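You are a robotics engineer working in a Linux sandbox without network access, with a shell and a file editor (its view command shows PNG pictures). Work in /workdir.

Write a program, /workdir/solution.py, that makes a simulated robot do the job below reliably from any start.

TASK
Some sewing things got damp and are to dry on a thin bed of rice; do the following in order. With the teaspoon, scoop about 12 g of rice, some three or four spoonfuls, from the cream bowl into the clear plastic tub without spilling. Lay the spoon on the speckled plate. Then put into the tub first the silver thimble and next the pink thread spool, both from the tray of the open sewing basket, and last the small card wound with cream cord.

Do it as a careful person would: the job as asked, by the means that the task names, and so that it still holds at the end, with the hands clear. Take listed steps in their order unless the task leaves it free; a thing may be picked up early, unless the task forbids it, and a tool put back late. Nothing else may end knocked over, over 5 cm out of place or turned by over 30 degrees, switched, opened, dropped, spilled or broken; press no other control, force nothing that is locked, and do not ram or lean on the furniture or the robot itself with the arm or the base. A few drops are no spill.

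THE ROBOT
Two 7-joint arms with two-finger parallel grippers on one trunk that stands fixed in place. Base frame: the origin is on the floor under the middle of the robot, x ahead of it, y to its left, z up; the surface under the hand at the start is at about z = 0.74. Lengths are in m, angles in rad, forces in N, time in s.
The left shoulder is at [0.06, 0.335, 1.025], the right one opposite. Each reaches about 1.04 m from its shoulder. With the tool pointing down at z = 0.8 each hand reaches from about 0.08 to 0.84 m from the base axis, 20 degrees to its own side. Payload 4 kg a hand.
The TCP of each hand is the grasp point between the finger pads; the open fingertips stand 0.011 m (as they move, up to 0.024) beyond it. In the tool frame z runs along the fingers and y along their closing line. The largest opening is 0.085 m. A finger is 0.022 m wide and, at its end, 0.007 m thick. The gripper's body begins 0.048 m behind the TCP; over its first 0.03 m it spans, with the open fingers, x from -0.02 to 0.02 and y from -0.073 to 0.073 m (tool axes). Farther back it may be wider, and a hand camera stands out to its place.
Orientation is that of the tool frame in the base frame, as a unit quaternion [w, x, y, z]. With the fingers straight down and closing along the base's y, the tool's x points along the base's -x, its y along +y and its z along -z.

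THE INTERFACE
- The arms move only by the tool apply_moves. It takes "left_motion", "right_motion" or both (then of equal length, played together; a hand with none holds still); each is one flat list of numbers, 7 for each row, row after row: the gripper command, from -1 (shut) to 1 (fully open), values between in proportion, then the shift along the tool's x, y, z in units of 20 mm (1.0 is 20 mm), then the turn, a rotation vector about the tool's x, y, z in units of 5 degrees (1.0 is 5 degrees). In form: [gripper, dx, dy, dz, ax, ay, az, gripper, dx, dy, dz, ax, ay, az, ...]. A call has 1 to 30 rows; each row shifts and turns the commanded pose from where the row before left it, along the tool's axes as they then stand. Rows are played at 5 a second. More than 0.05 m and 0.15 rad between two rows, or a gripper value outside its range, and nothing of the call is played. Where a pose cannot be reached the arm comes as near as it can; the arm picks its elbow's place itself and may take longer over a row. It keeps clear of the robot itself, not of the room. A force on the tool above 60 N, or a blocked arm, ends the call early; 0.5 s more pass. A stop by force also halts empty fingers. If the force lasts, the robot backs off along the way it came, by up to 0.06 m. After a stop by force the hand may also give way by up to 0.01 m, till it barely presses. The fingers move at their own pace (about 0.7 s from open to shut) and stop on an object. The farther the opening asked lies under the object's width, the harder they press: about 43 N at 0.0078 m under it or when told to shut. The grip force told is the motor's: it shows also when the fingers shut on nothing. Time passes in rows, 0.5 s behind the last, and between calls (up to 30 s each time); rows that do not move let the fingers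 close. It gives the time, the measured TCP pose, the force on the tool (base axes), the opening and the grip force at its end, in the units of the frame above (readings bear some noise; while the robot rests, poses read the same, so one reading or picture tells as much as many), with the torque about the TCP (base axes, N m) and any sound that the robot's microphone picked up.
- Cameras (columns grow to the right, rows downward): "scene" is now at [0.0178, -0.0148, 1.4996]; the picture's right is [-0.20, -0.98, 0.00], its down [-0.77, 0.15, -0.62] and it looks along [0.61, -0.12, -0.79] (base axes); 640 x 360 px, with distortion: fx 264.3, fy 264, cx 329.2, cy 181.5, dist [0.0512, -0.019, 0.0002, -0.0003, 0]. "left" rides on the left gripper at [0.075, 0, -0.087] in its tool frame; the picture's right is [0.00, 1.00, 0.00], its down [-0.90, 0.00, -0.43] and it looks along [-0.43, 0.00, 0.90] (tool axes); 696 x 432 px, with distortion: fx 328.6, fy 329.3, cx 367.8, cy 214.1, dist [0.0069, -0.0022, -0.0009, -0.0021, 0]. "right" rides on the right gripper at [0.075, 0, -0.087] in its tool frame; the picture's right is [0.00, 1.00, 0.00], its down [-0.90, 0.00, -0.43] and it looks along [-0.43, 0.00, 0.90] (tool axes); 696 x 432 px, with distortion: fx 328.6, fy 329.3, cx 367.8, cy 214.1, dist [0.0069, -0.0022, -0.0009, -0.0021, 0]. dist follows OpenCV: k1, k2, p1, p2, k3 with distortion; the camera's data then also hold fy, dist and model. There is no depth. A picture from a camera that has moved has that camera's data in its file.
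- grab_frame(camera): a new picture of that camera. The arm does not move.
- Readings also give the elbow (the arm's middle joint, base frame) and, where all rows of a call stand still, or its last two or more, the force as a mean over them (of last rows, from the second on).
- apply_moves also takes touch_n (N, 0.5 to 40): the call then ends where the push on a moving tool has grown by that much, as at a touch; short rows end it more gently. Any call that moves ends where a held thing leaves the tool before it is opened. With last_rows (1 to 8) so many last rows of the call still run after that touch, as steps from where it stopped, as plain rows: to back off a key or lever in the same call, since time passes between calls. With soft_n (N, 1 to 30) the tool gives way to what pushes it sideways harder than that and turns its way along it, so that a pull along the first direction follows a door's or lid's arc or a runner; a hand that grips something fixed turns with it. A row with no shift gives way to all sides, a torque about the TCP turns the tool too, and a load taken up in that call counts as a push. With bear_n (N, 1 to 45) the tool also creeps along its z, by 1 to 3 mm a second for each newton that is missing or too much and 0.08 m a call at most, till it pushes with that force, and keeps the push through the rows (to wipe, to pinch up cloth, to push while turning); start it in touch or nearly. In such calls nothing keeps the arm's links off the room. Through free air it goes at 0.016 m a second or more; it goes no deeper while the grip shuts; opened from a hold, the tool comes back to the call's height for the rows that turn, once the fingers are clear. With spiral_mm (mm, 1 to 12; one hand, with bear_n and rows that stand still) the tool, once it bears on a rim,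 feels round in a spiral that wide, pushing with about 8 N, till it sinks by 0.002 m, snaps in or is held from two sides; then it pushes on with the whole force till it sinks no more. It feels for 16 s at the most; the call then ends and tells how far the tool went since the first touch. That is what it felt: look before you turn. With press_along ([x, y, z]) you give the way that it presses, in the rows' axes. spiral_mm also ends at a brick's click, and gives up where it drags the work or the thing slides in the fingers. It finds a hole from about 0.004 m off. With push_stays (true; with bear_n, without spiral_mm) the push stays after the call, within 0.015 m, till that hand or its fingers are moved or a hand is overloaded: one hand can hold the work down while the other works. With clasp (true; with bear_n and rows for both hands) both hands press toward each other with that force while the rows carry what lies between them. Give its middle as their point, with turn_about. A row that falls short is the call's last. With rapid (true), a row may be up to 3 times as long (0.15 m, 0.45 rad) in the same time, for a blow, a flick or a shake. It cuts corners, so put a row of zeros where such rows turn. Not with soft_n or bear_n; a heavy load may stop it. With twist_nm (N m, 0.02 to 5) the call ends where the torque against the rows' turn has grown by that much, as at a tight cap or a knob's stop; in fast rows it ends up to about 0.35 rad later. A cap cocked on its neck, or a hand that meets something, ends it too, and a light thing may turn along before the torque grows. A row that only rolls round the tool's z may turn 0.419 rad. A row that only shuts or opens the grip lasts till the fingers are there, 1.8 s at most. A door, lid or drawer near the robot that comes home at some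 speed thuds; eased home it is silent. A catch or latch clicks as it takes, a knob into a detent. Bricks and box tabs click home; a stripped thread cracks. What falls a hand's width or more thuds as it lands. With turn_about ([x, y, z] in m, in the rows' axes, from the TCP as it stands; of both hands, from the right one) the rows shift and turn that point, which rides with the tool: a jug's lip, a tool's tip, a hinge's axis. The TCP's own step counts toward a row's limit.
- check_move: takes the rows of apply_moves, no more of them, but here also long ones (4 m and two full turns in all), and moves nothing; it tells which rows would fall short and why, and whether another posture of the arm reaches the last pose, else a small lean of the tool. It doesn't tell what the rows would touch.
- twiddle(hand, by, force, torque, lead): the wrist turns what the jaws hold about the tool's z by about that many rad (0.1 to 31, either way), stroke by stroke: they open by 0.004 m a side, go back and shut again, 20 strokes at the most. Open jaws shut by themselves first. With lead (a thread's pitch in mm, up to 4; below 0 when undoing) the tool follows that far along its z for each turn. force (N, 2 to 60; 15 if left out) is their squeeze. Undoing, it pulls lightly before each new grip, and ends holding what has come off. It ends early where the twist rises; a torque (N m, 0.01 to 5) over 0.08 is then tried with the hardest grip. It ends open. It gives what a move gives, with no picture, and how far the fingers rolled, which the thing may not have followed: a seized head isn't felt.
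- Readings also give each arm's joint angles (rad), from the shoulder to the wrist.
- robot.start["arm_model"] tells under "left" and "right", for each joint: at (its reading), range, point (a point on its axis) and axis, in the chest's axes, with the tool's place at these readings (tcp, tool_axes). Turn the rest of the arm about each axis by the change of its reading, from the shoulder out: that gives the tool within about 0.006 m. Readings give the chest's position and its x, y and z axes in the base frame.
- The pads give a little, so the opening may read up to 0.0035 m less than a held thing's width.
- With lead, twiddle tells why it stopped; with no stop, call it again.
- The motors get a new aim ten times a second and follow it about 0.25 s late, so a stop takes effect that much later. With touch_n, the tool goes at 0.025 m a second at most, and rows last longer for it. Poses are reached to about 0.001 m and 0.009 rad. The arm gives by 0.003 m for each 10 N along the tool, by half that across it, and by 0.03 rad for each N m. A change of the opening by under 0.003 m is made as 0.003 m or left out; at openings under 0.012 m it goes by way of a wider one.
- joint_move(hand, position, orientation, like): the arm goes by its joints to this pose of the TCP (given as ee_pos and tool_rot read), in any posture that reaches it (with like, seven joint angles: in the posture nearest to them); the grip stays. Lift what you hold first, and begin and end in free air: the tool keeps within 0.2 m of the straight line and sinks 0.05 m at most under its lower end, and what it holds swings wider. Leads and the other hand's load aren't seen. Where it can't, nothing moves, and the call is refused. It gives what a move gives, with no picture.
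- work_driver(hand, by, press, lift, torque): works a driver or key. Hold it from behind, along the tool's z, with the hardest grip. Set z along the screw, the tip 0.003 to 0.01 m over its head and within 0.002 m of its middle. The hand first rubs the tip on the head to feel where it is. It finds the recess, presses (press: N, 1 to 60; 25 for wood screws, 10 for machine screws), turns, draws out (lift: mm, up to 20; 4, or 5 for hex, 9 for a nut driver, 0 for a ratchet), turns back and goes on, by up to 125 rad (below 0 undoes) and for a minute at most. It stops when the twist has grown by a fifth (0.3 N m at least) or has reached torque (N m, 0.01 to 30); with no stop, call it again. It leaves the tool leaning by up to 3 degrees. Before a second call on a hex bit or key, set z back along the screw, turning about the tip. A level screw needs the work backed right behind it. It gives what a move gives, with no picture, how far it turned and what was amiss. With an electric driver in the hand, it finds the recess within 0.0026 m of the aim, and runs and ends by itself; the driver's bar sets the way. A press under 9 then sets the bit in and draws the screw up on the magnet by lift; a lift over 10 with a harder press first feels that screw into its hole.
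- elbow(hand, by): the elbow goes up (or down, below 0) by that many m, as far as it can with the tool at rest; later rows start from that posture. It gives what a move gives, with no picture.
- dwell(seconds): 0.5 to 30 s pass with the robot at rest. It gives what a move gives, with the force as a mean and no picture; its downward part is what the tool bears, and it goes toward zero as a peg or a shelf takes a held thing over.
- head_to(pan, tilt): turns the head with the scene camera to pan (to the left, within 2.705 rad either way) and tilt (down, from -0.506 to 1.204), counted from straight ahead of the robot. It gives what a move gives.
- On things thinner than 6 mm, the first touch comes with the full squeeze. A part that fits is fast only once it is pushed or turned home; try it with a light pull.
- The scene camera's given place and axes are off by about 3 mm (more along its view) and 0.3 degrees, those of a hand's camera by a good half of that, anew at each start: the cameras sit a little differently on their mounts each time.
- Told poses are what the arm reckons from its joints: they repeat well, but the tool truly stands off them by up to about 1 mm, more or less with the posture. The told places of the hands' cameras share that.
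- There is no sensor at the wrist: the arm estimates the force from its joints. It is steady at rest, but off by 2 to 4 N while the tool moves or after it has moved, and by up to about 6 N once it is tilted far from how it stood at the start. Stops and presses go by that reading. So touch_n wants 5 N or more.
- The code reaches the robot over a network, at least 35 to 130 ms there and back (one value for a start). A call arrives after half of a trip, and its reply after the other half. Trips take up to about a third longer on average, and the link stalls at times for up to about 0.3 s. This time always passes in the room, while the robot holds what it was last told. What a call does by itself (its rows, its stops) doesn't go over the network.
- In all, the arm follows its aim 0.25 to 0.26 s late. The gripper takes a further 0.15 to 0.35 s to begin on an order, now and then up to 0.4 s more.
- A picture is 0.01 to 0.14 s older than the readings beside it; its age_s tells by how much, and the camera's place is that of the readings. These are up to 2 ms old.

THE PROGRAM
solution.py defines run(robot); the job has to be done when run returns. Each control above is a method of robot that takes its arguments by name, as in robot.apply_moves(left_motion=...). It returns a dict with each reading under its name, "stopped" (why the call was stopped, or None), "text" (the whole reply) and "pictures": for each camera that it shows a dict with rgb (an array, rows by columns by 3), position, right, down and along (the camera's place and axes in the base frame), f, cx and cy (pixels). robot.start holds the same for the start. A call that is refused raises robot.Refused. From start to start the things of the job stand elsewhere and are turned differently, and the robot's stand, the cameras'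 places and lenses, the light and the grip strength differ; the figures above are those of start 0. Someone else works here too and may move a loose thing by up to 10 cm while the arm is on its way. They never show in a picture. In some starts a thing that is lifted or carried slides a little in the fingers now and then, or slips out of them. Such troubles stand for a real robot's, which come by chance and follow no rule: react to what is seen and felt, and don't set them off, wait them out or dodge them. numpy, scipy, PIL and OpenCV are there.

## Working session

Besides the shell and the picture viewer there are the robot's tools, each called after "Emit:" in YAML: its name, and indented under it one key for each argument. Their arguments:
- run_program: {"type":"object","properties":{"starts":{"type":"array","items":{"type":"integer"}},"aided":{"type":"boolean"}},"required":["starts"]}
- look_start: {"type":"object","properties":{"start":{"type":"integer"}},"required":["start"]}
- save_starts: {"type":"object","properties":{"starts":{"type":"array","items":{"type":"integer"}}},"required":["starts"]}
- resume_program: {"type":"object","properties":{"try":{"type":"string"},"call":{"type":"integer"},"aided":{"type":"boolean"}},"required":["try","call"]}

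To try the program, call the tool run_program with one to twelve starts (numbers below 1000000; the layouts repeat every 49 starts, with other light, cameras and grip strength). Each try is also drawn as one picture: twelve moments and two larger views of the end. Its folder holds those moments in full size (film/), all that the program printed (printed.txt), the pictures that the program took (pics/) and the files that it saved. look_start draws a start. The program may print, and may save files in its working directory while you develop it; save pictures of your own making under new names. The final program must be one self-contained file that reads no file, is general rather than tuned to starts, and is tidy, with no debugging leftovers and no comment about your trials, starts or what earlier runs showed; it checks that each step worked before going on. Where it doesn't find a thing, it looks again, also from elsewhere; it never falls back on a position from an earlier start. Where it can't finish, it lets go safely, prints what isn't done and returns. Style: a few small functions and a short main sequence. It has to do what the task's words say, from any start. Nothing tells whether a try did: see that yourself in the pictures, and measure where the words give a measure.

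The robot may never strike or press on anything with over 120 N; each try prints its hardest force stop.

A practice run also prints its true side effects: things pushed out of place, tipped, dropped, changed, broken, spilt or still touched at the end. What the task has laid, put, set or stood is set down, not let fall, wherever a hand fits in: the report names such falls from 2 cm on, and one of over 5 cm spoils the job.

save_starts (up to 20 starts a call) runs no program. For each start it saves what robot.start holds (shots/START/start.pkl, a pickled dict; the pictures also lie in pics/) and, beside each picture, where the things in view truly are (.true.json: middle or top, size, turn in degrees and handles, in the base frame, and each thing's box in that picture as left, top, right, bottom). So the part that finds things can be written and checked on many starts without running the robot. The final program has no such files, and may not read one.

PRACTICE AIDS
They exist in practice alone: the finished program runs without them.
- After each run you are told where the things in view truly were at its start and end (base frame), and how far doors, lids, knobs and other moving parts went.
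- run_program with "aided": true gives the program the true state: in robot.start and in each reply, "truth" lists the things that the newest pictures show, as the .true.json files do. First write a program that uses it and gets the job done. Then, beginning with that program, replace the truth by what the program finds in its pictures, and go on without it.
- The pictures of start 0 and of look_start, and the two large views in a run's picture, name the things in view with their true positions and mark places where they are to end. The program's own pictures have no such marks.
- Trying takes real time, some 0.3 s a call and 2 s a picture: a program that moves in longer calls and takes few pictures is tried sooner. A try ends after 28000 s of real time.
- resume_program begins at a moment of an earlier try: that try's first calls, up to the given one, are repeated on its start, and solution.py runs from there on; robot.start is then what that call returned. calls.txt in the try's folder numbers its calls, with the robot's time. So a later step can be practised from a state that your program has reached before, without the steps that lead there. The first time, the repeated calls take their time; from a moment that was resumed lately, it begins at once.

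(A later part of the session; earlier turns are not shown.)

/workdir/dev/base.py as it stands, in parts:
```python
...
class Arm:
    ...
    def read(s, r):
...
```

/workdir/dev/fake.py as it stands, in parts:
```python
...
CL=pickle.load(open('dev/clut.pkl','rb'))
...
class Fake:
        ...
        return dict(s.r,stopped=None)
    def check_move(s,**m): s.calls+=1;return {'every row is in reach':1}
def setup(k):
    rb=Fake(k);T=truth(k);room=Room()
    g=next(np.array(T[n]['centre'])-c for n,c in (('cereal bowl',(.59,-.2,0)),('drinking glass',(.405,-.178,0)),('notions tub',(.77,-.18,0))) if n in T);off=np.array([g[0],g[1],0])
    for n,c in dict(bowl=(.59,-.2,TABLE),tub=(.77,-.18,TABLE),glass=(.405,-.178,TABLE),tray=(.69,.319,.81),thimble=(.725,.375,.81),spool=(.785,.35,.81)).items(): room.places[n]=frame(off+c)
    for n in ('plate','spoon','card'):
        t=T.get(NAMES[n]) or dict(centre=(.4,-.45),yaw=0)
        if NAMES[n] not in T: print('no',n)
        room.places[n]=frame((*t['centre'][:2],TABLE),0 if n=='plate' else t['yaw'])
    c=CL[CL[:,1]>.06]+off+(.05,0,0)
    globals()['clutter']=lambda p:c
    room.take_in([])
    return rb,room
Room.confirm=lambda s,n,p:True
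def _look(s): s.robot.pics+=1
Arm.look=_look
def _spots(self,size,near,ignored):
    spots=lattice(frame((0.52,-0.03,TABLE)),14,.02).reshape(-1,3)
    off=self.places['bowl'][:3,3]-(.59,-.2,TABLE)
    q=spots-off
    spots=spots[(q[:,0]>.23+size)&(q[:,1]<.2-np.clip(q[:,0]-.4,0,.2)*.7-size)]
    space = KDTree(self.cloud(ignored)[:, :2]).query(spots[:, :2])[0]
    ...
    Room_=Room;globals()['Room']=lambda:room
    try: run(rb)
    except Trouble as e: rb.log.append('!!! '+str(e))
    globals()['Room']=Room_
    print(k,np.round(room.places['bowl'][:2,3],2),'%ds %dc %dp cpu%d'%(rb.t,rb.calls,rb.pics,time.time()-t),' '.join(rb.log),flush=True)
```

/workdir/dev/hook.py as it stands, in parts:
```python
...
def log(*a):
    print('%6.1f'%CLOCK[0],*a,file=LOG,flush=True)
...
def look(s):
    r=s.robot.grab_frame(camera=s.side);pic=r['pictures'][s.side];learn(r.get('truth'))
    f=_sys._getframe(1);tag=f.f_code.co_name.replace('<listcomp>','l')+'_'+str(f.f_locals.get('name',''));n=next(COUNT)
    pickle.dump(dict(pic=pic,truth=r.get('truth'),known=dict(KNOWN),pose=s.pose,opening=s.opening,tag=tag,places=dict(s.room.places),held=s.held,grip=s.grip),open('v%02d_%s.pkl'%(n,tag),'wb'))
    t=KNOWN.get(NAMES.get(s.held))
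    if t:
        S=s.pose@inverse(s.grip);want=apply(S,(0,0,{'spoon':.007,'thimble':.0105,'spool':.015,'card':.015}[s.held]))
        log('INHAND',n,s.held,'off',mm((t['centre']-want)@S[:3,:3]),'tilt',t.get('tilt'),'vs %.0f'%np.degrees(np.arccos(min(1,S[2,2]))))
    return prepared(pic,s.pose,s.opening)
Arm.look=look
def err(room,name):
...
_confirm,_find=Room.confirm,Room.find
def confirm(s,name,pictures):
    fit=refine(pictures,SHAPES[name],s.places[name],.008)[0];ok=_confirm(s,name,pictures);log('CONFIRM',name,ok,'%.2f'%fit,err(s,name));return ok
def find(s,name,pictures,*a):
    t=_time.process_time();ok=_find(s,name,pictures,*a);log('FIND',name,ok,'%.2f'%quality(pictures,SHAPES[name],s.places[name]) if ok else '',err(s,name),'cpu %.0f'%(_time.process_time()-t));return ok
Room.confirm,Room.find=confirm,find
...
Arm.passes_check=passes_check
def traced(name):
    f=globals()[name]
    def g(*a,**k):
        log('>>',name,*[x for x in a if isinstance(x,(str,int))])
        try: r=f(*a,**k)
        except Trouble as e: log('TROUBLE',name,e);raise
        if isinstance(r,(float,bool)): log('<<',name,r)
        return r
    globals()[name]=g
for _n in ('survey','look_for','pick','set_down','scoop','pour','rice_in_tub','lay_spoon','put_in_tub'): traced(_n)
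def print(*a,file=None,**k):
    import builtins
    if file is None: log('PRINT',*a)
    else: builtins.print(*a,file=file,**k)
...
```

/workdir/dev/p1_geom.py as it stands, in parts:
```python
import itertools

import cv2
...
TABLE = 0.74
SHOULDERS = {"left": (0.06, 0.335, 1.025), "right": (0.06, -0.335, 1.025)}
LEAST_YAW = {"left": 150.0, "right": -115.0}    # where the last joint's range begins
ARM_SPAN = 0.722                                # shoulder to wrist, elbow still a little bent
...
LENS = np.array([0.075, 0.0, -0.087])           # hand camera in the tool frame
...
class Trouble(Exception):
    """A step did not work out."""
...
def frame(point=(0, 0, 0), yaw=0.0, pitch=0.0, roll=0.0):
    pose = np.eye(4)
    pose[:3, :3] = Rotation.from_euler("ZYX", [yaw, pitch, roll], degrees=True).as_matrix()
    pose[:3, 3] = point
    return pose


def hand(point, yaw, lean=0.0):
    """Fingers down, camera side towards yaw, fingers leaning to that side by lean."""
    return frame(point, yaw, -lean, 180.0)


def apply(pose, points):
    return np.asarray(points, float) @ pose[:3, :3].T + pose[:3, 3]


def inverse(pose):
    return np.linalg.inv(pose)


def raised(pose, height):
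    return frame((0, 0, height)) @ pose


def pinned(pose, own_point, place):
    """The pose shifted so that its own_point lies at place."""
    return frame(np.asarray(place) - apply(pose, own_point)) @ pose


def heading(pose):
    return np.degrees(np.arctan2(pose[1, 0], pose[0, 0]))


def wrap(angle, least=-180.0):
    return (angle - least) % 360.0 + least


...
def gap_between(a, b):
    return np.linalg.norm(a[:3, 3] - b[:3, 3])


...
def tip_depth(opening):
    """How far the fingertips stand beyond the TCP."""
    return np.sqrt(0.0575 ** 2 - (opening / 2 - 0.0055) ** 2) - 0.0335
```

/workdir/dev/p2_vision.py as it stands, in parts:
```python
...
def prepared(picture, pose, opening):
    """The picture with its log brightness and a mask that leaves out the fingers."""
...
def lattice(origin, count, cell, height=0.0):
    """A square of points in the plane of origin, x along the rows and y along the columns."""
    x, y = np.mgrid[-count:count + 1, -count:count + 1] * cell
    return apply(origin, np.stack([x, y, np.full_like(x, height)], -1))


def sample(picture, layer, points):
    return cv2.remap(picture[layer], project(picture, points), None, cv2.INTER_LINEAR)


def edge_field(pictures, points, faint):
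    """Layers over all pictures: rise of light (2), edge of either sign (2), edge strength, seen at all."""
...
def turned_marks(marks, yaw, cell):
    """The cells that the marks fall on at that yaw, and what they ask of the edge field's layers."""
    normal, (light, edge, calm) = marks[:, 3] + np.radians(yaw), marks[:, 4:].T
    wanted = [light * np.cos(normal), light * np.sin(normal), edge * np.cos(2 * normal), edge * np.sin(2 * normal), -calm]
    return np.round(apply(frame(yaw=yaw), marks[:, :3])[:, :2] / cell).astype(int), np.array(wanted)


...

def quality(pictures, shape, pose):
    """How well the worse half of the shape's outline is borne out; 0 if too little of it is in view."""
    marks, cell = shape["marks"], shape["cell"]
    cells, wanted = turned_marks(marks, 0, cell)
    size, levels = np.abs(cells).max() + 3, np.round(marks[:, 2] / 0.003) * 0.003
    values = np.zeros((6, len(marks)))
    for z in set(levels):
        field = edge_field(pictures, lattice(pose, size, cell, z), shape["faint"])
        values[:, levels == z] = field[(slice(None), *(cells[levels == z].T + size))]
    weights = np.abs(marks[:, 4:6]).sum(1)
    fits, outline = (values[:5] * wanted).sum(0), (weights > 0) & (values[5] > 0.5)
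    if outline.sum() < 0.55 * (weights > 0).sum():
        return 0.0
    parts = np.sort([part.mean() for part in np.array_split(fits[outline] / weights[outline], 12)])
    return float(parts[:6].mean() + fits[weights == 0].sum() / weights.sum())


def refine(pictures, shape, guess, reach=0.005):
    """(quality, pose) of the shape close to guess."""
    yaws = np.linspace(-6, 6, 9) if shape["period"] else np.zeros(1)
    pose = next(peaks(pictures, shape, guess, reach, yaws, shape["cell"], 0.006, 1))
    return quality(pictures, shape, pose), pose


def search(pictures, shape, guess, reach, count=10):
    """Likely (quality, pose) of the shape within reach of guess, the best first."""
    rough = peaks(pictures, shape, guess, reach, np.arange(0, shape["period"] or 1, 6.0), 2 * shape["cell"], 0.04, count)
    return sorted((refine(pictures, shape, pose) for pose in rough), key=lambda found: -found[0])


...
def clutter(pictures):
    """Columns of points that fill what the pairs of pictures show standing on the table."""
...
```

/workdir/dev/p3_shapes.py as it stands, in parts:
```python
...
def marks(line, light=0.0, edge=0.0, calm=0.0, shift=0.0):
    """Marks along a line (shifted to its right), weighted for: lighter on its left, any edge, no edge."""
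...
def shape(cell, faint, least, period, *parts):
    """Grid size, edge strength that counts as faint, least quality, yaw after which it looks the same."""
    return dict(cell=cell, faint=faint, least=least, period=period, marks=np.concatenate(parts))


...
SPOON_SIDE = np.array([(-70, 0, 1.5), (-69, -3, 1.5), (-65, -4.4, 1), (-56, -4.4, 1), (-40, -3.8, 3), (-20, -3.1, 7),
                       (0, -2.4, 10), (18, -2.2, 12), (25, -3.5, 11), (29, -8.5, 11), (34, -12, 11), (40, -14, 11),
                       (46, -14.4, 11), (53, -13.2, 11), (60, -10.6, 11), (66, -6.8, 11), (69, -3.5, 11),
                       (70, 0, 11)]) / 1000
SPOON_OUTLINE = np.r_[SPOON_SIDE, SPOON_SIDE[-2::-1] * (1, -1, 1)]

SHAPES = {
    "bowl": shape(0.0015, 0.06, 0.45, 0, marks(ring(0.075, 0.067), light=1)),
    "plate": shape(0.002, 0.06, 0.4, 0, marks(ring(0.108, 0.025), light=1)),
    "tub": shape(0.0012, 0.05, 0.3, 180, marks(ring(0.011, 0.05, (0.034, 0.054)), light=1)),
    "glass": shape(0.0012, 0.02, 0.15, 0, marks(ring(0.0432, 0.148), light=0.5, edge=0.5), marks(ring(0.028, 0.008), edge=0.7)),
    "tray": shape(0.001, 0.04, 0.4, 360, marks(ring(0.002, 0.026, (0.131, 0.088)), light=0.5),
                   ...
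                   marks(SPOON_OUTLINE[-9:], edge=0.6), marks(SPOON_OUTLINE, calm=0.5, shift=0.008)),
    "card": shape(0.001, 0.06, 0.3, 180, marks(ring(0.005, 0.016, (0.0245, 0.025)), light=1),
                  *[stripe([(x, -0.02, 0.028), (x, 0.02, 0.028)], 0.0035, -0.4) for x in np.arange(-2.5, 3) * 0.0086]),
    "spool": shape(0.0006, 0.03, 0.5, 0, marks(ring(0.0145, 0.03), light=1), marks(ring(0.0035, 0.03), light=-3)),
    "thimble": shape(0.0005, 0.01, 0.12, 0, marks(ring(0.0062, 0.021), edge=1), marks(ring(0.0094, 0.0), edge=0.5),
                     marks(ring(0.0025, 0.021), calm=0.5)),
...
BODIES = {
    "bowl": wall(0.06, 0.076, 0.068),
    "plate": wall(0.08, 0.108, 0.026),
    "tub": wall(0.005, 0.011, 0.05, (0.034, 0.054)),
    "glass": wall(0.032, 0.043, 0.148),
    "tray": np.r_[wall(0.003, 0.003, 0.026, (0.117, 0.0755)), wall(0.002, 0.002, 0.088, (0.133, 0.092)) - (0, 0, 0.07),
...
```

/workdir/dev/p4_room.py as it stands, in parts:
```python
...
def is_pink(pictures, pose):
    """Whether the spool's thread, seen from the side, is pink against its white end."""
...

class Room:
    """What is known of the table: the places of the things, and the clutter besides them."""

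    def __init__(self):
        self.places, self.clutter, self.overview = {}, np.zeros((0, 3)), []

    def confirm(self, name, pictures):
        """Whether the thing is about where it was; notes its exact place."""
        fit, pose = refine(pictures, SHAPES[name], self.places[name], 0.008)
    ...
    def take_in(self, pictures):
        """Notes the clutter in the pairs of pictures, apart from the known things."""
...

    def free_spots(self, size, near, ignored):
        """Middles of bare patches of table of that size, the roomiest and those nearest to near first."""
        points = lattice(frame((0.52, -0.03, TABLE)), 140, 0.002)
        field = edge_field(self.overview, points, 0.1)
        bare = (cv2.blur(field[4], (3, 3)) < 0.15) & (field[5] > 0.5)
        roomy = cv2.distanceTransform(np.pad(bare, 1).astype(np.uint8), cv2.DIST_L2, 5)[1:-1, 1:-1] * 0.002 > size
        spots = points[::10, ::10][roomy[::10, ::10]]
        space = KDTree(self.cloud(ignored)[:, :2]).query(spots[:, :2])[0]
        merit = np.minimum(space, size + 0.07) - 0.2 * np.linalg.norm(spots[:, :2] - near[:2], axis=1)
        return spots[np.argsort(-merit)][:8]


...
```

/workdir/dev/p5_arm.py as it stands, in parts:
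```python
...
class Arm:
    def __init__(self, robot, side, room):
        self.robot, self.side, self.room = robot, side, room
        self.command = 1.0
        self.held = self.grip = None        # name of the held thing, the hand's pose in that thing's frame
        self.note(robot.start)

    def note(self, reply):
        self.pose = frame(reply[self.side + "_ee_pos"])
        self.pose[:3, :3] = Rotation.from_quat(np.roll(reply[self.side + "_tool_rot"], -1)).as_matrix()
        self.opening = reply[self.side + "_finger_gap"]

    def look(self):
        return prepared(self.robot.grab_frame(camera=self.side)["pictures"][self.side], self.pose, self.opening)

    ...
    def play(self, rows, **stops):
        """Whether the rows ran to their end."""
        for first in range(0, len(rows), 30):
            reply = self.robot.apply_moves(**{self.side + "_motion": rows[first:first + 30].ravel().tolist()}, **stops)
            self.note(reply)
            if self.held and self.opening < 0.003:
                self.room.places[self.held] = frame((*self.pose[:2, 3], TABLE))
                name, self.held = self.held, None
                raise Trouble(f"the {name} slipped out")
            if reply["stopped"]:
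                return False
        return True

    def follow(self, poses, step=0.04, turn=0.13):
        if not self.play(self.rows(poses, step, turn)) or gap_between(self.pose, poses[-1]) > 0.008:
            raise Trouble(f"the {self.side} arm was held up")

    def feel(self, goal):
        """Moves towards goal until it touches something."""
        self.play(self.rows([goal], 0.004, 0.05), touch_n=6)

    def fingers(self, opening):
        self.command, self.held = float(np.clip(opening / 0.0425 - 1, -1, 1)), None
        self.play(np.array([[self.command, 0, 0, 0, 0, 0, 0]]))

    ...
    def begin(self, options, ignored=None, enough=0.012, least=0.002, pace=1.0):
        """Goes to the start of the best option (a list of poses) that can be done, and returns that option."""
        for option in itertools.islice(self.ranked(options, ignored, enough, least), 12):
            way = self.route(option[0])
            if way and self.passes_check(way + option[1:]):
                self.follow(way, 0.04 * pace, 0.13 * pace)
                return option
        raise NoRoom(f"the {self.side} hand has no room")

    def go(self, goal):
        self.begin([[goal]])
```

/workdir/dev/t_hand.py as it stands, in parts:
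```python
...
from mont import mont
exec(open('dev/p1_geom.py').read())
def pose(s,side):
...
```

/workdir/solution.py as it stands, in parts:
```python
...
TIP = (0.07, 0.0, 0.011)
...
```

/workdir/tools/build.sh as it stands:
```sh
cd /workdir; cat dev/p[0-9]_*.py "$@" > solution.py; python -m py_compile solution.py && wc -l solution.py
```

```bash
cd /workdir && python - <<'E'
import re
def sub(f,a,b,n=1):
    s=open(f).read();assert s.count(a)>=1,(f,a);open(f,'w').write(s.replace(a,b) if n==0 else s.replace(a,b,n))
sub('dev/p1_geom.py','import itertools\n','import contextlib\nimport itertools\n')
sub('dev/p2_vision.py','def quality(pictures, shape, pose):','def quality(pictures, shape, pose, in_view):')
sub('dev/p2_vision.py','< 0.55 * (weights','< in_view * (weights')
sub('dev/p2_vision.py','def refine(pictures, shape, guess, reach=0.005):','def refine(pictures, shape, guess, reach=0.005, in_view=0.8):')
sub('dev/p2_vision.py','return quality(pictures, shape, pose), pose','return quality(pictures, shape, pose, in_view), pose')
sub('dev/p3_shapes.py','shape(0.0005, 0.01, 0.12, 0,','shape(0.0008, 0.02, 0.14, 0,')
sub('dev/p3_shapes.py','''    "card": shape(''','''    "laid spoon": shape(0.0015, 0.15, 0.13, 360, marks(SPOON_OUTLINE, light=-1)),
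    "card": shape(''')
s=open('dev/p4_room.py').read()
a=s.index('class Room:');b=s.index('    def free_spots')
s=s[:a]+'''def rice_cover(picture, tub):
    """Which square millimetres of the tub's floor are covered with rice."""
    light = sample(picture, "light", lattice(tub, 56, 0.001, 0.005)[20:-20])
    floor, grain = np.percentile(light, (15, 97))
    return cv2.morphologyEx(np.uint8(light > floor + max(0.5 * (grain - floor), 0.1)), cv2.MORPH_CLOSE, np.ones((3, 3)))


def spoon_slide(picture, place, cell=0.0004):
    """How far the held spoon's bowl is from where it would be with the spoon at place."""
    outline = marks(SPOON_OUTLINE[6:-6] - (0, 0, TIP[2]), edge=1)
    place = place @ frame((0, 0, TIP[2]))
    field, eye = edge_field([picture], lattice(place, 300, cell), 0.05), apply(inverse(place), picture["position"])
    shifts = np.mgrid[-30:31, -4:5, -20:21].reshape(3, -1).T / 1000
    rays = outline[:, :3] + shifts[:, None] - eye
    cells = np.float32((eye[:2] - rays[..., :2] * eye[2] / rays[..., 2:]) / cell + 300)[..., ::-1]
    wanted = turned_marks(outline, 0, cell)[1]
    fits = sum(cv2.remap(field[k], cells, None, cv2.INTER_LINEAR) @ wanted[k] for k in (2, 3))
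    return np.linalg.norm(shifts[fits.argmax()])


class Room:
    """What is known of the table: the places of the things, and the clutter besides them."""

    def __init__(self):
        self.places, self.clutter, self.overview = {}, np.zeros((0, 3)), []
        self.lost = set()       # things whose place is only where to start looking
        self.spoonfuls = 0

    def settle(self, name, pose):
        """Notes the thing's place; what stands there is no clutter."""
        self.places[name] = pose
        self.lost.discard(name)
        body, points = apply(pose, BODIES[name])[:, :2], self.clutter
        if name == "tray":
            own = KDTree(body).query(points[:, :2])[0] < 0.015
            own |= (np.abs(apply(inverse(pose), points)) < (0.12, 0.08, 0.015)).all(1)
        else:
            own = np.linalg.norm(points[:, :2] - pose[:2, 3], axis=1) < np.linalg.norm(body - pose[:2, 3], axis=1).max() + 0.015
        self.clutter = points[~own]

    def lose(self, name, near):
        self.places[name] = frame(near)
        self.lost.add(name)

    def confirm(self, name, picture):
        """Whether the thing is about where it was; notes its exact place."""
        fit, pose = refine([picture], SHAPES[name], self.places[name], 0.008, in_view=0.4)
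        if fit > SHAPES[name]["least"]:
            self.settle(name, pose)
        return fit > SHAPES[name]["least"]

    def find(self, name, pictures, guess, reach):
        """Whether the thing is within reach of guess; notes its place."""
        for fit, pose in search(pictures, SHAPES[name], frame(guess), reach):
            if fit > SHAPES[name]["least"] and (name != "spool" or is_pink(pictures, pose)):
                turned = SHAPES[name]["period"] == 180 and heading(pose) > 90
                self.settle(name, pose @ frame(yaw=180 * turned))
                return True
        return False

    def cloud(self, *ignored):
        known = set(self.places) - self.lost - set(ignored)
        return np.concatenate([self.clutter, *(apply(self.places[name], BODIES[name]) for name in known)])

'''+s[b:]
open('dev/p4_room.py','w').write(s)
sub('dev/p3_shapes.py','SPOON_OUTLINE = np.r_[SPOON_SIDE, SPOON_SIDE[-2::-1] * (1, -1, 1)]\n','SPOON_OUTLINE = np.r_[SPOON_SIDE, SPOON_SIDE[-2::-1] * (1, -1, 1)]\nTIP = SPOON_SIDE[-1]\n')
sub('dev/p5_arm.py','''        self.opening = reply[self.side + "_finger_gap"]
''','''        self.opening, self.elbow = reply[self.side + "_finger_gap"], reply[self.side + "_elbow"]

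    def unfold(self, goal):
        """Goes by the joints to goal, in the posture that the arm works in."""
        self.follow([raised(self.pose, max(1.11 - self.pose[2, 3], 0))])
        turn = np.roll(Rotation.from_matrix(goal[:3, :3]).as_quat(), 1)
        self.note(self.robot.joint_move(hand=self.side, position=goal[:3, 3].tolist(), orientation=turn.tolist(), like=POSTURES[self.side]))
''')
sub('dev/p5_arm.py','''                self.room.places[self.held] = frame((*self.pose[:2, 3], TABLE))
''','''                self.room.lose(self.held, (*(self.pose @ inverse(self.grip))[:2, 3], TABLE))
''')
sub('dev/p5_arm.py','''        for option in itertools.islice(self.ranked''','''        if self.elbow[1] > 0.38:
            self.note(self.robot.elbow(hand=self.side, by=0.1))
        for option in itertools.islice(self.ranked''')
sub('dev/p1_geom.py','LEAST_YAW','POSTURES = {"left": [-0.5, -0.3, -0.3, 2.0, -0.2, 1.0, 0.3], "right": [-0.2, 0.1, -0.8, 1.7, -0.3, 1.1, 1.2]}\nLEAST_YAW')
E
cat > dev/p6_steps.py <<'E'


# ---------------------------------------------------------------- looking for things

STATIONS = {"left": (360, [(0.42, 0.33), (0.5, 0.24), (0.62, 0.26), (0.76, 0.26)]),
            "right": (90, [(0.38, -0.02), (0.6, -0.02), (0.6, -0.26), (0.38, -0.22), (0.42, -0.5)])}
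RESTS = {"left": hand((0.6, 0.35, 1.09), 360, 15), "right": hand((0.55, -0.33, 1.02), 0, 15)}


def overhead(point, yaw):
    """The hand pose whose camera is at that point and looks straight down."""
    return pinned(hand((0, 0, 0), yaw, 25), LENS, point)


def yaws_near(yaw, step=15):
    return sorted(range(0, 360, step), key=lambda other: abs(wrap(other - yaw)))


def rest(arm):
    if gap_between(arm.pose, RESTS[arm.side]) > 0.01:
        arm.go(RESTS[arm.side])


def tour(arm, shift=(0, 0)):
    """Pairs of pictures of the arm's side of the table."""
    yaw, stations = STATIONS[arm.side]
    poses = [overhead((*np.add(station, shift), 1.2), yaw) @ frame((0, side, 0)) for station in stations for side in (-0.02, 0.02)]
    if not arm.room.overview:
        arm.unfold(poses[0])
    pictures = []
    for pose in poses:
        arm.go(pose)
        pictures.append(arm.look())
    return pictures


def survey(left, right):
    """Finds the things of the job and the clutter round them, from other places too if need be."""
    room = left.room
    for shift in ((0, 0), (0.04, -0.04), (-0.03, -0.02)):
        basket = tour(left, shift)
        rest(left)
        table = tour(right, shift)
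        room.places, room.overview, room.clutter = {}, (basket + table)[::2], clutter(basket + table)
        for name in ("bowl", "tub", "plate", "spoon", "card", "glass"):
            room.find(name, table[::2], (0.55, -0.2, TABLE), 0.42)
        if room.find("tray", basket[::2], (0.66, 0.3, TABLE + 0.07), 0.2):
            room.lose("thimble", room.places["tray"][:3, 3])
            room.lose("spool", room.places["tray"][:3, 3])
        missing = set(BODIES) - set(room.places) - {"glass"}
        if not missing:
            return
    raise Trouble("not found: " + ", ".join(sorted(missing)))


def views(arm, point):
    """Pictures from three places round that point."""
    pictures = []
    for offset in ((-0.05, 0.06, 0), (-0.01, 0, 0), (-0.05, -0.06, 0)):
        with contextlib.suppress(NoRoom):
            options = [[overhead(apply(frame(point, yaw), offset), yaw)] for yaw in yaws_near(heading(arm.pose))]
            arm.begin(options, enough=0.025, least=0.02, pace=0.4 if arm.held else 1)
            pictures.append(arm.look())
    return pictures


def look_for(arm, name):
    """Searches round the thing's last place, from close by and then from higher up."""
    last = arm.room.places[name][:3, 3]
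    for height, reach in ((0.24, 0.125), (0.36, 0.3)):
        if arm.room.find(name, views(arm, last + (0, 0, height)), last, reach):
            return
    raise Trouble(f"the {name} is not to be seen")


def approach(arm, name, options, **how):
    """Begins the best option (hand poses in the thing's frame), sees from there where the thing is, returns the poses."""
    room, steady = arm.room, False
    if name in room.lost:
        look_for(arm, name)
    for _ in range(4):
        before = room.places[name]
        option = arm.begin([[before @ pose for pose in option] for option in options], **how)
        if room.confirm(name, arm.look()) or steady:
            return [room.places[name] @ inverse(before) @ pose for pose in option]
        look_for(arm, name)
        steady = gap_between(before, room.places[name]) < 0.005
    raise Trouble(f"the {name} could not be made out from close by")


def check_laid(arm, looks, place, reach):
    """Whether a thing with those looks lies within reach of place, seen from here or else from round about."""
    for pictures in (lambda: [arm.look()], lambda: views(arm, place + (0, 0, 0.22))):
        if search(pictures(), SHAPES[looks], frame(place), reach, count=4)[0][0] > SHAPES[looks]["least"]:
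            return True
    return False


# ---------------------------------------------------------------- picking up and setting down

WIDTHS = {"spoon": 0.008, "thimble": 0.018, "spool": 0.029, "card": 0.06}
BITES = {"thimble": 0.01, "spool": 0.013, "card": 0.013}     # height of the fingertips over the thing's foot


def grasp(name, yaw, lean, along=0.0):
    """A hand pose in the thing's frame."""
    height = BITES.get(name, 0.011 * abs(np.sin(np.radians(lean))) + 0.0007)
    return frame(yaw=yaw) @ pinned(hand((0, 0, 0), 0, lean), (0, 0, tip_depth(WIDTHS[name])), (along, 0, height))


def pick(arm, name, grasps, **how):
    arm.fingers(WIDTHS[name] + 0.014)
    options = [[raised(pose, 0.05), raised(pose, 0.02), pose] for pose in grasps]
    above, near, goal = approach(arm, name, options, ignored=name, **how)
    arm.follow([near])
    arm.feel(goal)
    if gap_between(arm.pose, goal) < 0.004:
        arm.fingers(0)
    if abs(arm.opening - WIDTHS[name]) > 0.004:
        arm.fingers(WIDTHS[name] + 0.014)
        arm.follow([above])
        arm.room.lost.add(name)
        raise Trouble(f"the {name} was missed")
    arm.held, arm.grip = name, inverse(arm.room.places[name]) @ arm.pose
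    if not SHAPES[name]["period"] == 360:
        arm.grip = frame(yaw=-heading(arm.grip)) @ arm.grip
    arm.follow([above], step=0.015)


def landing(arm, place, height=0.06):
    return [raised(place @ arm.grip, rise) for rise in (height, 0.025, 0)]


def set_down(arm, poses, press=0.004):
    """Lowers the held thing until it touches, lets go and draws back."""
    above, near, goal = poses
    arm.follow([near], step=0.015)
    arm.feel(raised(goal, -press))
    if arm.pose[2, 3] > goal[2, 3] + 0.015:
        arm.follow([above], step=0.015)
        raise Trouble(f"something is in the way of the {arm.held}")
    arm.room.places[arm.held] = goal @ inverse(arm.grip)
    arm.fingers(arm.opening + 0.007)
    arm.follow([raised(goal, 0.03)], step=0.01)
    arm.follow([above])


def put_on_table(arm, near, yaws):
    spots = arm.room.free_spots(0.08 if arm.held == "spoon" else 0.04, near, arm.held)
    set_down(arm, arm.begin([landing(arm, frame(spot, yaw), 0.04) for spot in spots for yaw in yaws], enough=0.025))


# ---------------------------------------------------------------- the rice

# The spoon's tip through the bowl: ahead of the bowl's middle, over the table, and how steeply it points down.
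STROKE = [(0.03, 0.1, 0), (-0.03, 0.09, 58), (-0.03, 0.04, 60), (-0.025, 0.025, 58), (-0.015, 0.015, 52), (0, 0.014, 44),
          (0.02, 0.015, 38), (0.035, 0.019, 31.5), (0.045, 0.026, 26.5), (0.053, 0.036, 21), (0.056, 0.05, 14.5),
          (0.052, 0.07, 5), (0.04, 0.085, 0)]
SHAKE = [(0, 10), (0, -10), (-5, 0), (11, 0), (0, 0)]       # pitch and roll that leave the loose grains in the bowl
GRAMS_PER_MM2 = 0.0038


def spoon_at(arm, tip, turn):
    return pinned(turn, TIP, tip) @ arm.grip


def put_spoon_aside(arm):
    put_on_table(arm, arm.pose[:3, 3], (-30, -60, 0, 30))


def take_spoon(arm):
    """Takes the spoon by its handle from behind; where there is no room for that, it is first moved into the open."""
    from_behind = grasp("spoon", 0, 25, -0.02)
    try:
        pick(arm, "spoon", [from_behind], least=0.006)
    except NoRoom:
        pick(arm, "spoon", [grasp("spoon", yaw, lean, along * (1 if yaw == 0 else -1))
                            for along in (-0.015, 0.005, -0.035, -0.052) for lean in (10, 25, 0, -15, 35) for yaw in (0, 180)])
        put_spoon_aside(arm)
        pick(arm, "spoon", [from_behind], least=0.006)


def scoop(arm, heading_wanted):
    options = [[frame(yaw=yaw) @ spoon_at(arm, (x, 0, z), frame(pitch=pitch)) for x, z, pitch in STROKE]
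               for yaw in yaws_near(heading_wanted)]
    poses = approach(arm, "bowl", options, ignored="bowl")
    arm.follow(poses[1:3], step=0.02)
    level = poses[-1] @ inverse(arm.grip)
    arm.follow(poses[3:] + [level @ frame(pitch=pitch, roll=roll) @ arm.grip for pitch, roll in SHAKE], step=0.006, turn=0.05)


def tipping(arm, place, yaw, aside):
    """Hand poses in the tub's frame that tip the spoon out at that place, over its tip or somewhat aside of it."""
    tilts = ((0, 0.09), (10, 0.07), (25, 0.052), (45, 0.038), (68 + abs(aside) / 4, 0.033))
    return [spoon_at(arm, (*place, z), frame(yaw=yaw + aside, pitch=tilt) @ frame(yaw=-aside)) for tilt, z in tilts]


def pour(arm, place):
    yaws = yaws_near(heading(inverse(arm.room.places["tub"]) @ arm.pose))
    options = [tipping(arm, place, yaw, aside) for yaw in yaws for aside in (0, -25, 25, -45, 45)]
    poses = approach(arm, "tub", options, enough=0.007, pace=0.4)
    arm.follow(poses[1:], step=0.008, turn=0.07)
    arm.room.spoonfuls += 1
    arm.follow(poses[-2::-1])


def look_into_tub(arm):
    """A picture of the tub's floor, taken with the hand rolled so that the spoon does not hide it."""
    options = [[pinned(frame(yaw=yaw, roll=roll) @ hand((0, 0, 0), 0, 25), LENS, (0, 0, 0.24))]
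               for yaw in yaws_near(heading(arm.pose)) for roll in (25, -25)]
    approach(arm, "tub", options)
    return arm.picture


def fill_tub(arm):
    """Spoons rice onto the barest part of the tub's floor until there is enough."""
    room, along = arm.room, -0.03
    while room.spoonfuls < 6:
        if room.spoonfuls:
            picture = look_into_tub(arm)
            cover = rice_cover(picture, room.places["tub"])
            if room.spoonfuls >= 3 and cover.sum() * GRAMS_PER_MM2 > 10.4:
                return
            along = (np.convolve(cover.sum(0), np.hanning(53), "valid").argmin() - 30) / 1000
            if arm.held and spoon_slide(picture, arm.pose @ inverse(arm.grip)) > 0.012:
                put_spoon_aside(arm)
        if not arm.held:
            take_spoon(arm)
        scoop(arm, (75 if along > 0 else -50) + heading(room.places["tub"]))
        pour(arm, (0.004, along))


def lay_spoon(arm):
    if not arm.held:
        take_spoon(arm)
    options = [landing(arm, frame((0, 0, 0.008), yaw), 0.11) for yaw in yaws_near(heading(arm.pose))]
    set_down(arm, approach(arm, "plate", options, enough=0.01))
    if not check_laid(arm, "laid spoon", arm.room.places["spoon"][:3, 3], 0.04):
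        print("The spoon was set down on the plate, but it cannot be made out there.")


# ---------------------------------------------------------------- the sewing things

SLOTS = {"thimble": (-0.018, 0.036), "spool": (0.021, 0.031), "card": (0.0, -0.016)}


def bring_over(left, name):
    """The right hand does not reach the tray, nor the left one the tub: the thing changes hands on the table."""
    if not left.held:
        pick(left, name, [grasp(name, yaw, lean) for lean in (0, 10, -10, 20, -20) for yaw in yaws_near(330)], enough=0.01)
    put_on_table(left, np.array([0.46, 0.08]), yaws_near(heading(left.pose), 30))


def put_in_tub(left, right, name):
    room = right.room
    if left.held or room.places[name][1, 3] > 0.16:
        rest(right)
        bring_over(left, name)
    rest(left)
    if not right.held:
        yaws = sorted((0, 180), key=lambda yaw: abs(wrap(yaw + heading(room.places[name])))) if name == "card" else yaws_near(0)
        pick(right, name, [grasp(name, yaw, 20, -0.008 * (name == "card")) for yaw in yaws])
    poses = approach(right, "tub", [landing(right, frame((*SLOTS[name], 0.009)), 0.09)], ignored="tub", least=0)
    set_down(right, poses, press=0)
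    if not check_laid(right, name, room.places[name][:3, 3], 0.02):
        print(f"The {name} was set down in the tub, but it cannot be made out there.")


# ---------------------------------------------------------------- the job

def attempt(robot, step, *arguments):
    """Whether the step worked, at the fifth try at the latest."""
    for _ in range(5):
        try:
            step(*arguments)
            return True
        except (Trouble, robot.Refused) as trouble:
            print(f"Trouble: {trouble}.")
    return False


def clear_hand(arm):
    if arm.held:
        put_on_table(arm, arm.pose[:3, 3], yaws_near(heading(arm.pose), 30))
    rest(arm)


def run(robot):
    room = Room()
    left, right = Arm(robot, "left", room), Arm(robot, "right", room)
    steps = [("finding the things", survey, left, right), ("rice into the tub", fill_tub, right),
             ("spoon onto the plate", lay_spoon, right), *((f"{name} into the tub", put_in_tub, left, right, name) for name in SLOTS)]
    while steps and attempt(robot, *steps[0][1:]):
        steps.pop(0)
    for arm in (left, right):
        attempt(robot, clear_hand, arm)
    if steps:
        print("Not done: " + ", ".join(step[0] for step in steps) + ".")
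E
python - <<'E'
def sub(f,a,b,n=1):
    s=open(f).read();assert s.count(a)>=1,(f,a);open(f,'w').write(s.replace(a,b) if n==0 else s.replace(a,b,n))
sub('/workdir/dev/p5_arm.py','''        return prepared(self.robot.grab_frame(camera=self.side)["pictures"][self.side], self.pose, self.opening)''','''        self.picture = prepared(self.robot.grab_frame(camera=self.side)["pictures"][self.side], self.pose, self.opening)
        return self.picture''')
sub('/workdir/dev/p5_arm.py','''        self.command = 1.0
''','''        self.command, self.picture = 1.0, None
''')
f='/workdir/dev/hook.py'
sub(f,"    return prepared(pic,s.pose,s.opening)\n","    s.picture=prepared(pic,s.pose,s.opening);return s.picture\n")
sub(f,"f=_sys._getframe(1);tag=f.f_code.co_name.replace('<listcomp>','l')+'_'+str(f.f_locals.get('name',''));n=next(COUNT)","tag='_'.join(STACK[-1]) if STACK else 'x';n=next(COUNT)")
sub(f,"ARMS=[]\n","ARMS=[];STACK=[]\n")
sub(f,"def confirm(s,name,pictures):\n    fit=refine(pictures,SHAPES[name],s.places[name],.008)[0];ok=_confirm(s,name,pictures)","def confirm(s,name,picture):\n    fit=refine([picture],SHAPES[name],s.places[name],.008,.4)[0];ok=_confirm(s,name,picture)")
sub(f,"quality(pictures,SHAPES[name],s.places[name])","quality(pictures,SHAPES[name],s.places[name],0)")
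s=open(f).read();a=s.index('def traced');b=s.index('def print')
s=s[:a]+'''def traced(name,quiet=False):
    f=globals()[name]
    def g(*a,**k):
        words=[x.replace(' ','') for x in a if isinstance(x,str)]
        if not quiet: log('>>',name,*words)
        STACK.append([name]+words)
        try: r=f(*a,**k)
        except Trouble as e:
            if name in('pick',): log('TROUBLE',name,e)
            raise
        finally: STACK.pop()
        if isinstance(r,(float,bool)): log('<<',name,round(r,4))
        if name=='rice_cover': log('<< rice mm2',r.sum(),'g %.1f'%(r.sum()*GRAMS_PER_MM2))
        return r
    globals()[name]=g
for _n in ('survey','look_for','pick','scoop','pour','lay_spoon','put_in_tub','put_on_table'): traced(_n)
for _n in ('look_into_tub','check_laid','spoon_slide','rice_cover'): traced(_n,True)
'''+s[b:]
open(f,'w').write(s)
f='/workdir/dev/fake.py'
sub(f,"    c=CL[CL[:,1]>.06]+off+(.05,0,0)\n    globals()['clutter']=lambda p:c\n    room.take_in([])\n","    room.clutter=CL[CL[:,1]>.06]+off+(.05,0,0)\n    for n,p in list(room.places.items()): room.settle(n,p)\n")
sub(f,"    def check_move","    Refused=KeyboardInterrupt\n    def elbow(s,**k): return dict(s.r)\n    def check_move")
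sub(f,"Room.confirm=lambda s,n,p:True\n","""Room.confirm=lambda s,n,p:True
check_laid=lambda *a:True
spoon_slide=lambda *a:0
def rice_cover(p,t):
    c=np.zeros((73,113));n=room.spoonfuls
    for y in (-30,30,-5,12)[:n]: c[20:50,56+y-13:56+y+13]=1
    return c*(9 if n>3 else 1)
""")
sub(f,"    try: run(rb)\n    except Trouble as e: rb.log.append('!!! '+str(e))\n","    run(rb)\n")
E
cd /workdir; OMP_NUM_THREADS=1 python dev/fake.py "range(0,49,4)" | cut -c1-260
```

```text
0 [ 0.59 -0.2 ] 282s 141c 22p cpu1 rspo y-86 l25 ^12 ^12 pour(-44,-24) ^13 ^14 ^12 pour(75,24) ^13 ^14 ^12 pour(-44,-24) ^13 ^14 ^12 pour(75,24) ^13 ^14 lthi y-90 l0 ^17 rthi y-90 l20 ^13 lspo y0 l10 ^17 rspo y0 l20 ^13 rcar y17 l20 ^12
4 [ 0.59 -0.2 ] 282s 140c 22p cpu1 rspo y0 l24 ^12 ^12 pour(-44,-24) ^13 ^14 ^12 pour(75,24) ^13 ^14 ^12 pour(-44,-24) ^13 ^14 ^12 pour(75,24) ^13 ^14 lthi y-90 l0 ^17 rthi y-90 l20 ^13 lspo y0 l10 ^17 rspo y0 l20 ^13 rcar y-75 l19 ^12
8 [ 0.64 -0.15] 278s 140c 22p cpu1 rspo y11 l25 ^12 ^12 pour(-45,-44) ^13 ^14 ^12 pour(74,44) ^13 ^14 ^12 pour(-45,-44) ^13 ^14 ^12 pour(74,44) ^13 ^14 lthi y75 l20 ^17 rthi y59 l20 ^13 lspo y0 l20 ^17 rspo y0 l20 ^13 rcar y-9 l20 ^13
12 [ 0.64 -0.2 ] 299s 143c 22p cpu1 rspo y-143 l25 ^12 ^12 pour(-45,-44) ^13 ^14 ^12 pour(74,44) ^13 ^14 ^12 pour(-45,-44) ^13 ^14 ^12 pour(74,44) ^13 ^14 lthi y-105 l-9 ^17 rthi y-120 l20 ^13 lspo y0 l20 ^17 rspo y0 l20 ^13 rcar y110 l20 ^12
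16 [ 0.59 -0.2 ] 281s 140c 22p cpu1 rspo y-40 l24 ^12 ^12 pour(-44,-24) ^13 ^14 ^12 pour(75,24) ^13 ^14 ^12 pour(-44,-24) ^13 ^14 ^12 pour(75,24) ^13 ^14 lthi y-90 l0 ^19 rthi y-90 l20 ^13 lspo y0 l10 ^20 rspo y0 l20 ^13 rcar y-67 l20 ^12
20 [ 0.64 -0.15] 313s 157c 23p cpu2 rspo y-83 l25 ^11 rspo y0 l25 ^12 ^12 pour(-45,-44) ^13 ^14 ^12 pour(74,44) ^13 ^14 ^12 pour(-45,-44) ^13 ^14 ^12 pour(74,44) ^13 ^14 lthi y75 l20 ^17 rthi y59 l20 ^13 lspo y0 l20 ^17 rspo y0 l20 ^13 rcar y24 l20 ^12
24 [ 0.54 -0.2 ] 277s 140c 22p cpu1 rspo y-20 l25 ^12 ^12 pour(-44,-24) ^13 ^14 ^12 pour(75,24) ^13 ^14 ^12 pour(-44,-24) ^13 ^14 ^12 pour(75,24) ^13 ^14 lthi y-90 l0 ^17 rthi y-90 l20 ^13 lspo y0 l0 ^17 rspo y0 l20 ^13 rcar y-7 l19 ^12
28 [ 0.59 -0.2 ] 299s 155c 23p cpu1 rspo y178 l9 ^9 rspo y-29 l24 ^12 ^12 pour(-44,-24) ^13 ^14 ^12 pour(75,24) ^13 ^14 ^12 pour(-44,-24) ^13 ^14 ^12 pour(75,24) ^13 ^14 lthi y-90 l0 ^17 rthi y-90 l20 ^13 lspo y0 l10 ^17 rspo y0 l20 ^13 rcar y15 l20 ^12
32 [ 0.59 -0.15] 308s 157c 23p cpu2 rspo y92 l35 ^19 rspo y-29 l25 ^12 ^12 pour(-44,-24) ^13 ^14 ^12 pour(75,24) ^13 ^14 ^12 pour(-44,-24) ^13 ^14 ^12 pour(75,24) ^13 ^14 lthi y-90 l-9 ^17 rthi y-149 l20 ^13 lspo y0 l10 ^17 rspo y0 l20 ^13 rcar y43 l20 ^12
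36 [ 0.59 -0.2 ] 283s 141c 22p cpu1 rspo y176 l24 ^12 ^12 pour(-44,-24) ^13 ^14 ^12 pour(74,24) ^13 ^14 ^12 pour(-44,-24) ^13 ^14 ^12 pour(74,24) ^13 ^14 lthi y-90 l0 ^17 rthi y-90 l20 ^13 lspo y0 l10 ^17 rspo y0 l20 ^13 rcar y70 l20 ^12
40 [ 0.59 -0.2 ] 297s 155c 23p cpu1 rspo y85 l9 ^7 rspo y-29 l25 ^12 ^12 pour(-44,-24) ^13 ^14 ^12 pour(75,24) ^13 ^14 ^12 pour(-44,-24) ^13 ^14 ^12 pour(75,24) ^13 ^14 lthi y-90 l0 ^17 rthi y-90 l20 ^13 lspo y0 l10 ^17 rspo y0 l20 ^13 rcar y41 l20 ^12
44 [ 0.59 -0.15] 299s 155c 23p cpu2 rspo y118 l10 ^7 rspo y-29 l24 ^12 ^12 pour(-44,-24) ^13 ^14 ^12 pour(75,24) ^13 ^14 ^12 pour(-44,-24) ^13 ^14 ^12 pour(75,24) ^13 ^14 lthi y-90 l-9 ^17 rthi y-90 l20 ^13 lspo y0 l10 ^17 rspo y0 l20 ^13 rcar y-21 l20 ^12
48 [ 0.64 -0.2 ] 295s 142c 22p cpu2 rspo y-23 l25 ^12 ^12 pour(-45,-44) ^13 ^14 ^12 pour(74,44) ^13 ^14 ^12 pour(-45,-44) ^13 ^14 ^12 pour(74,44) ^13 ^14 lthi y-105 l-10 ^17 rthi y-120 l20 ^13 lspo y0 l20 ^17 rspo y0 l20 ^13 rcar y-97 l19 ^12
```

```bash
cd /workdir && sh tools/build.sh dev/hook.py
```

```text
930 solution.py
```

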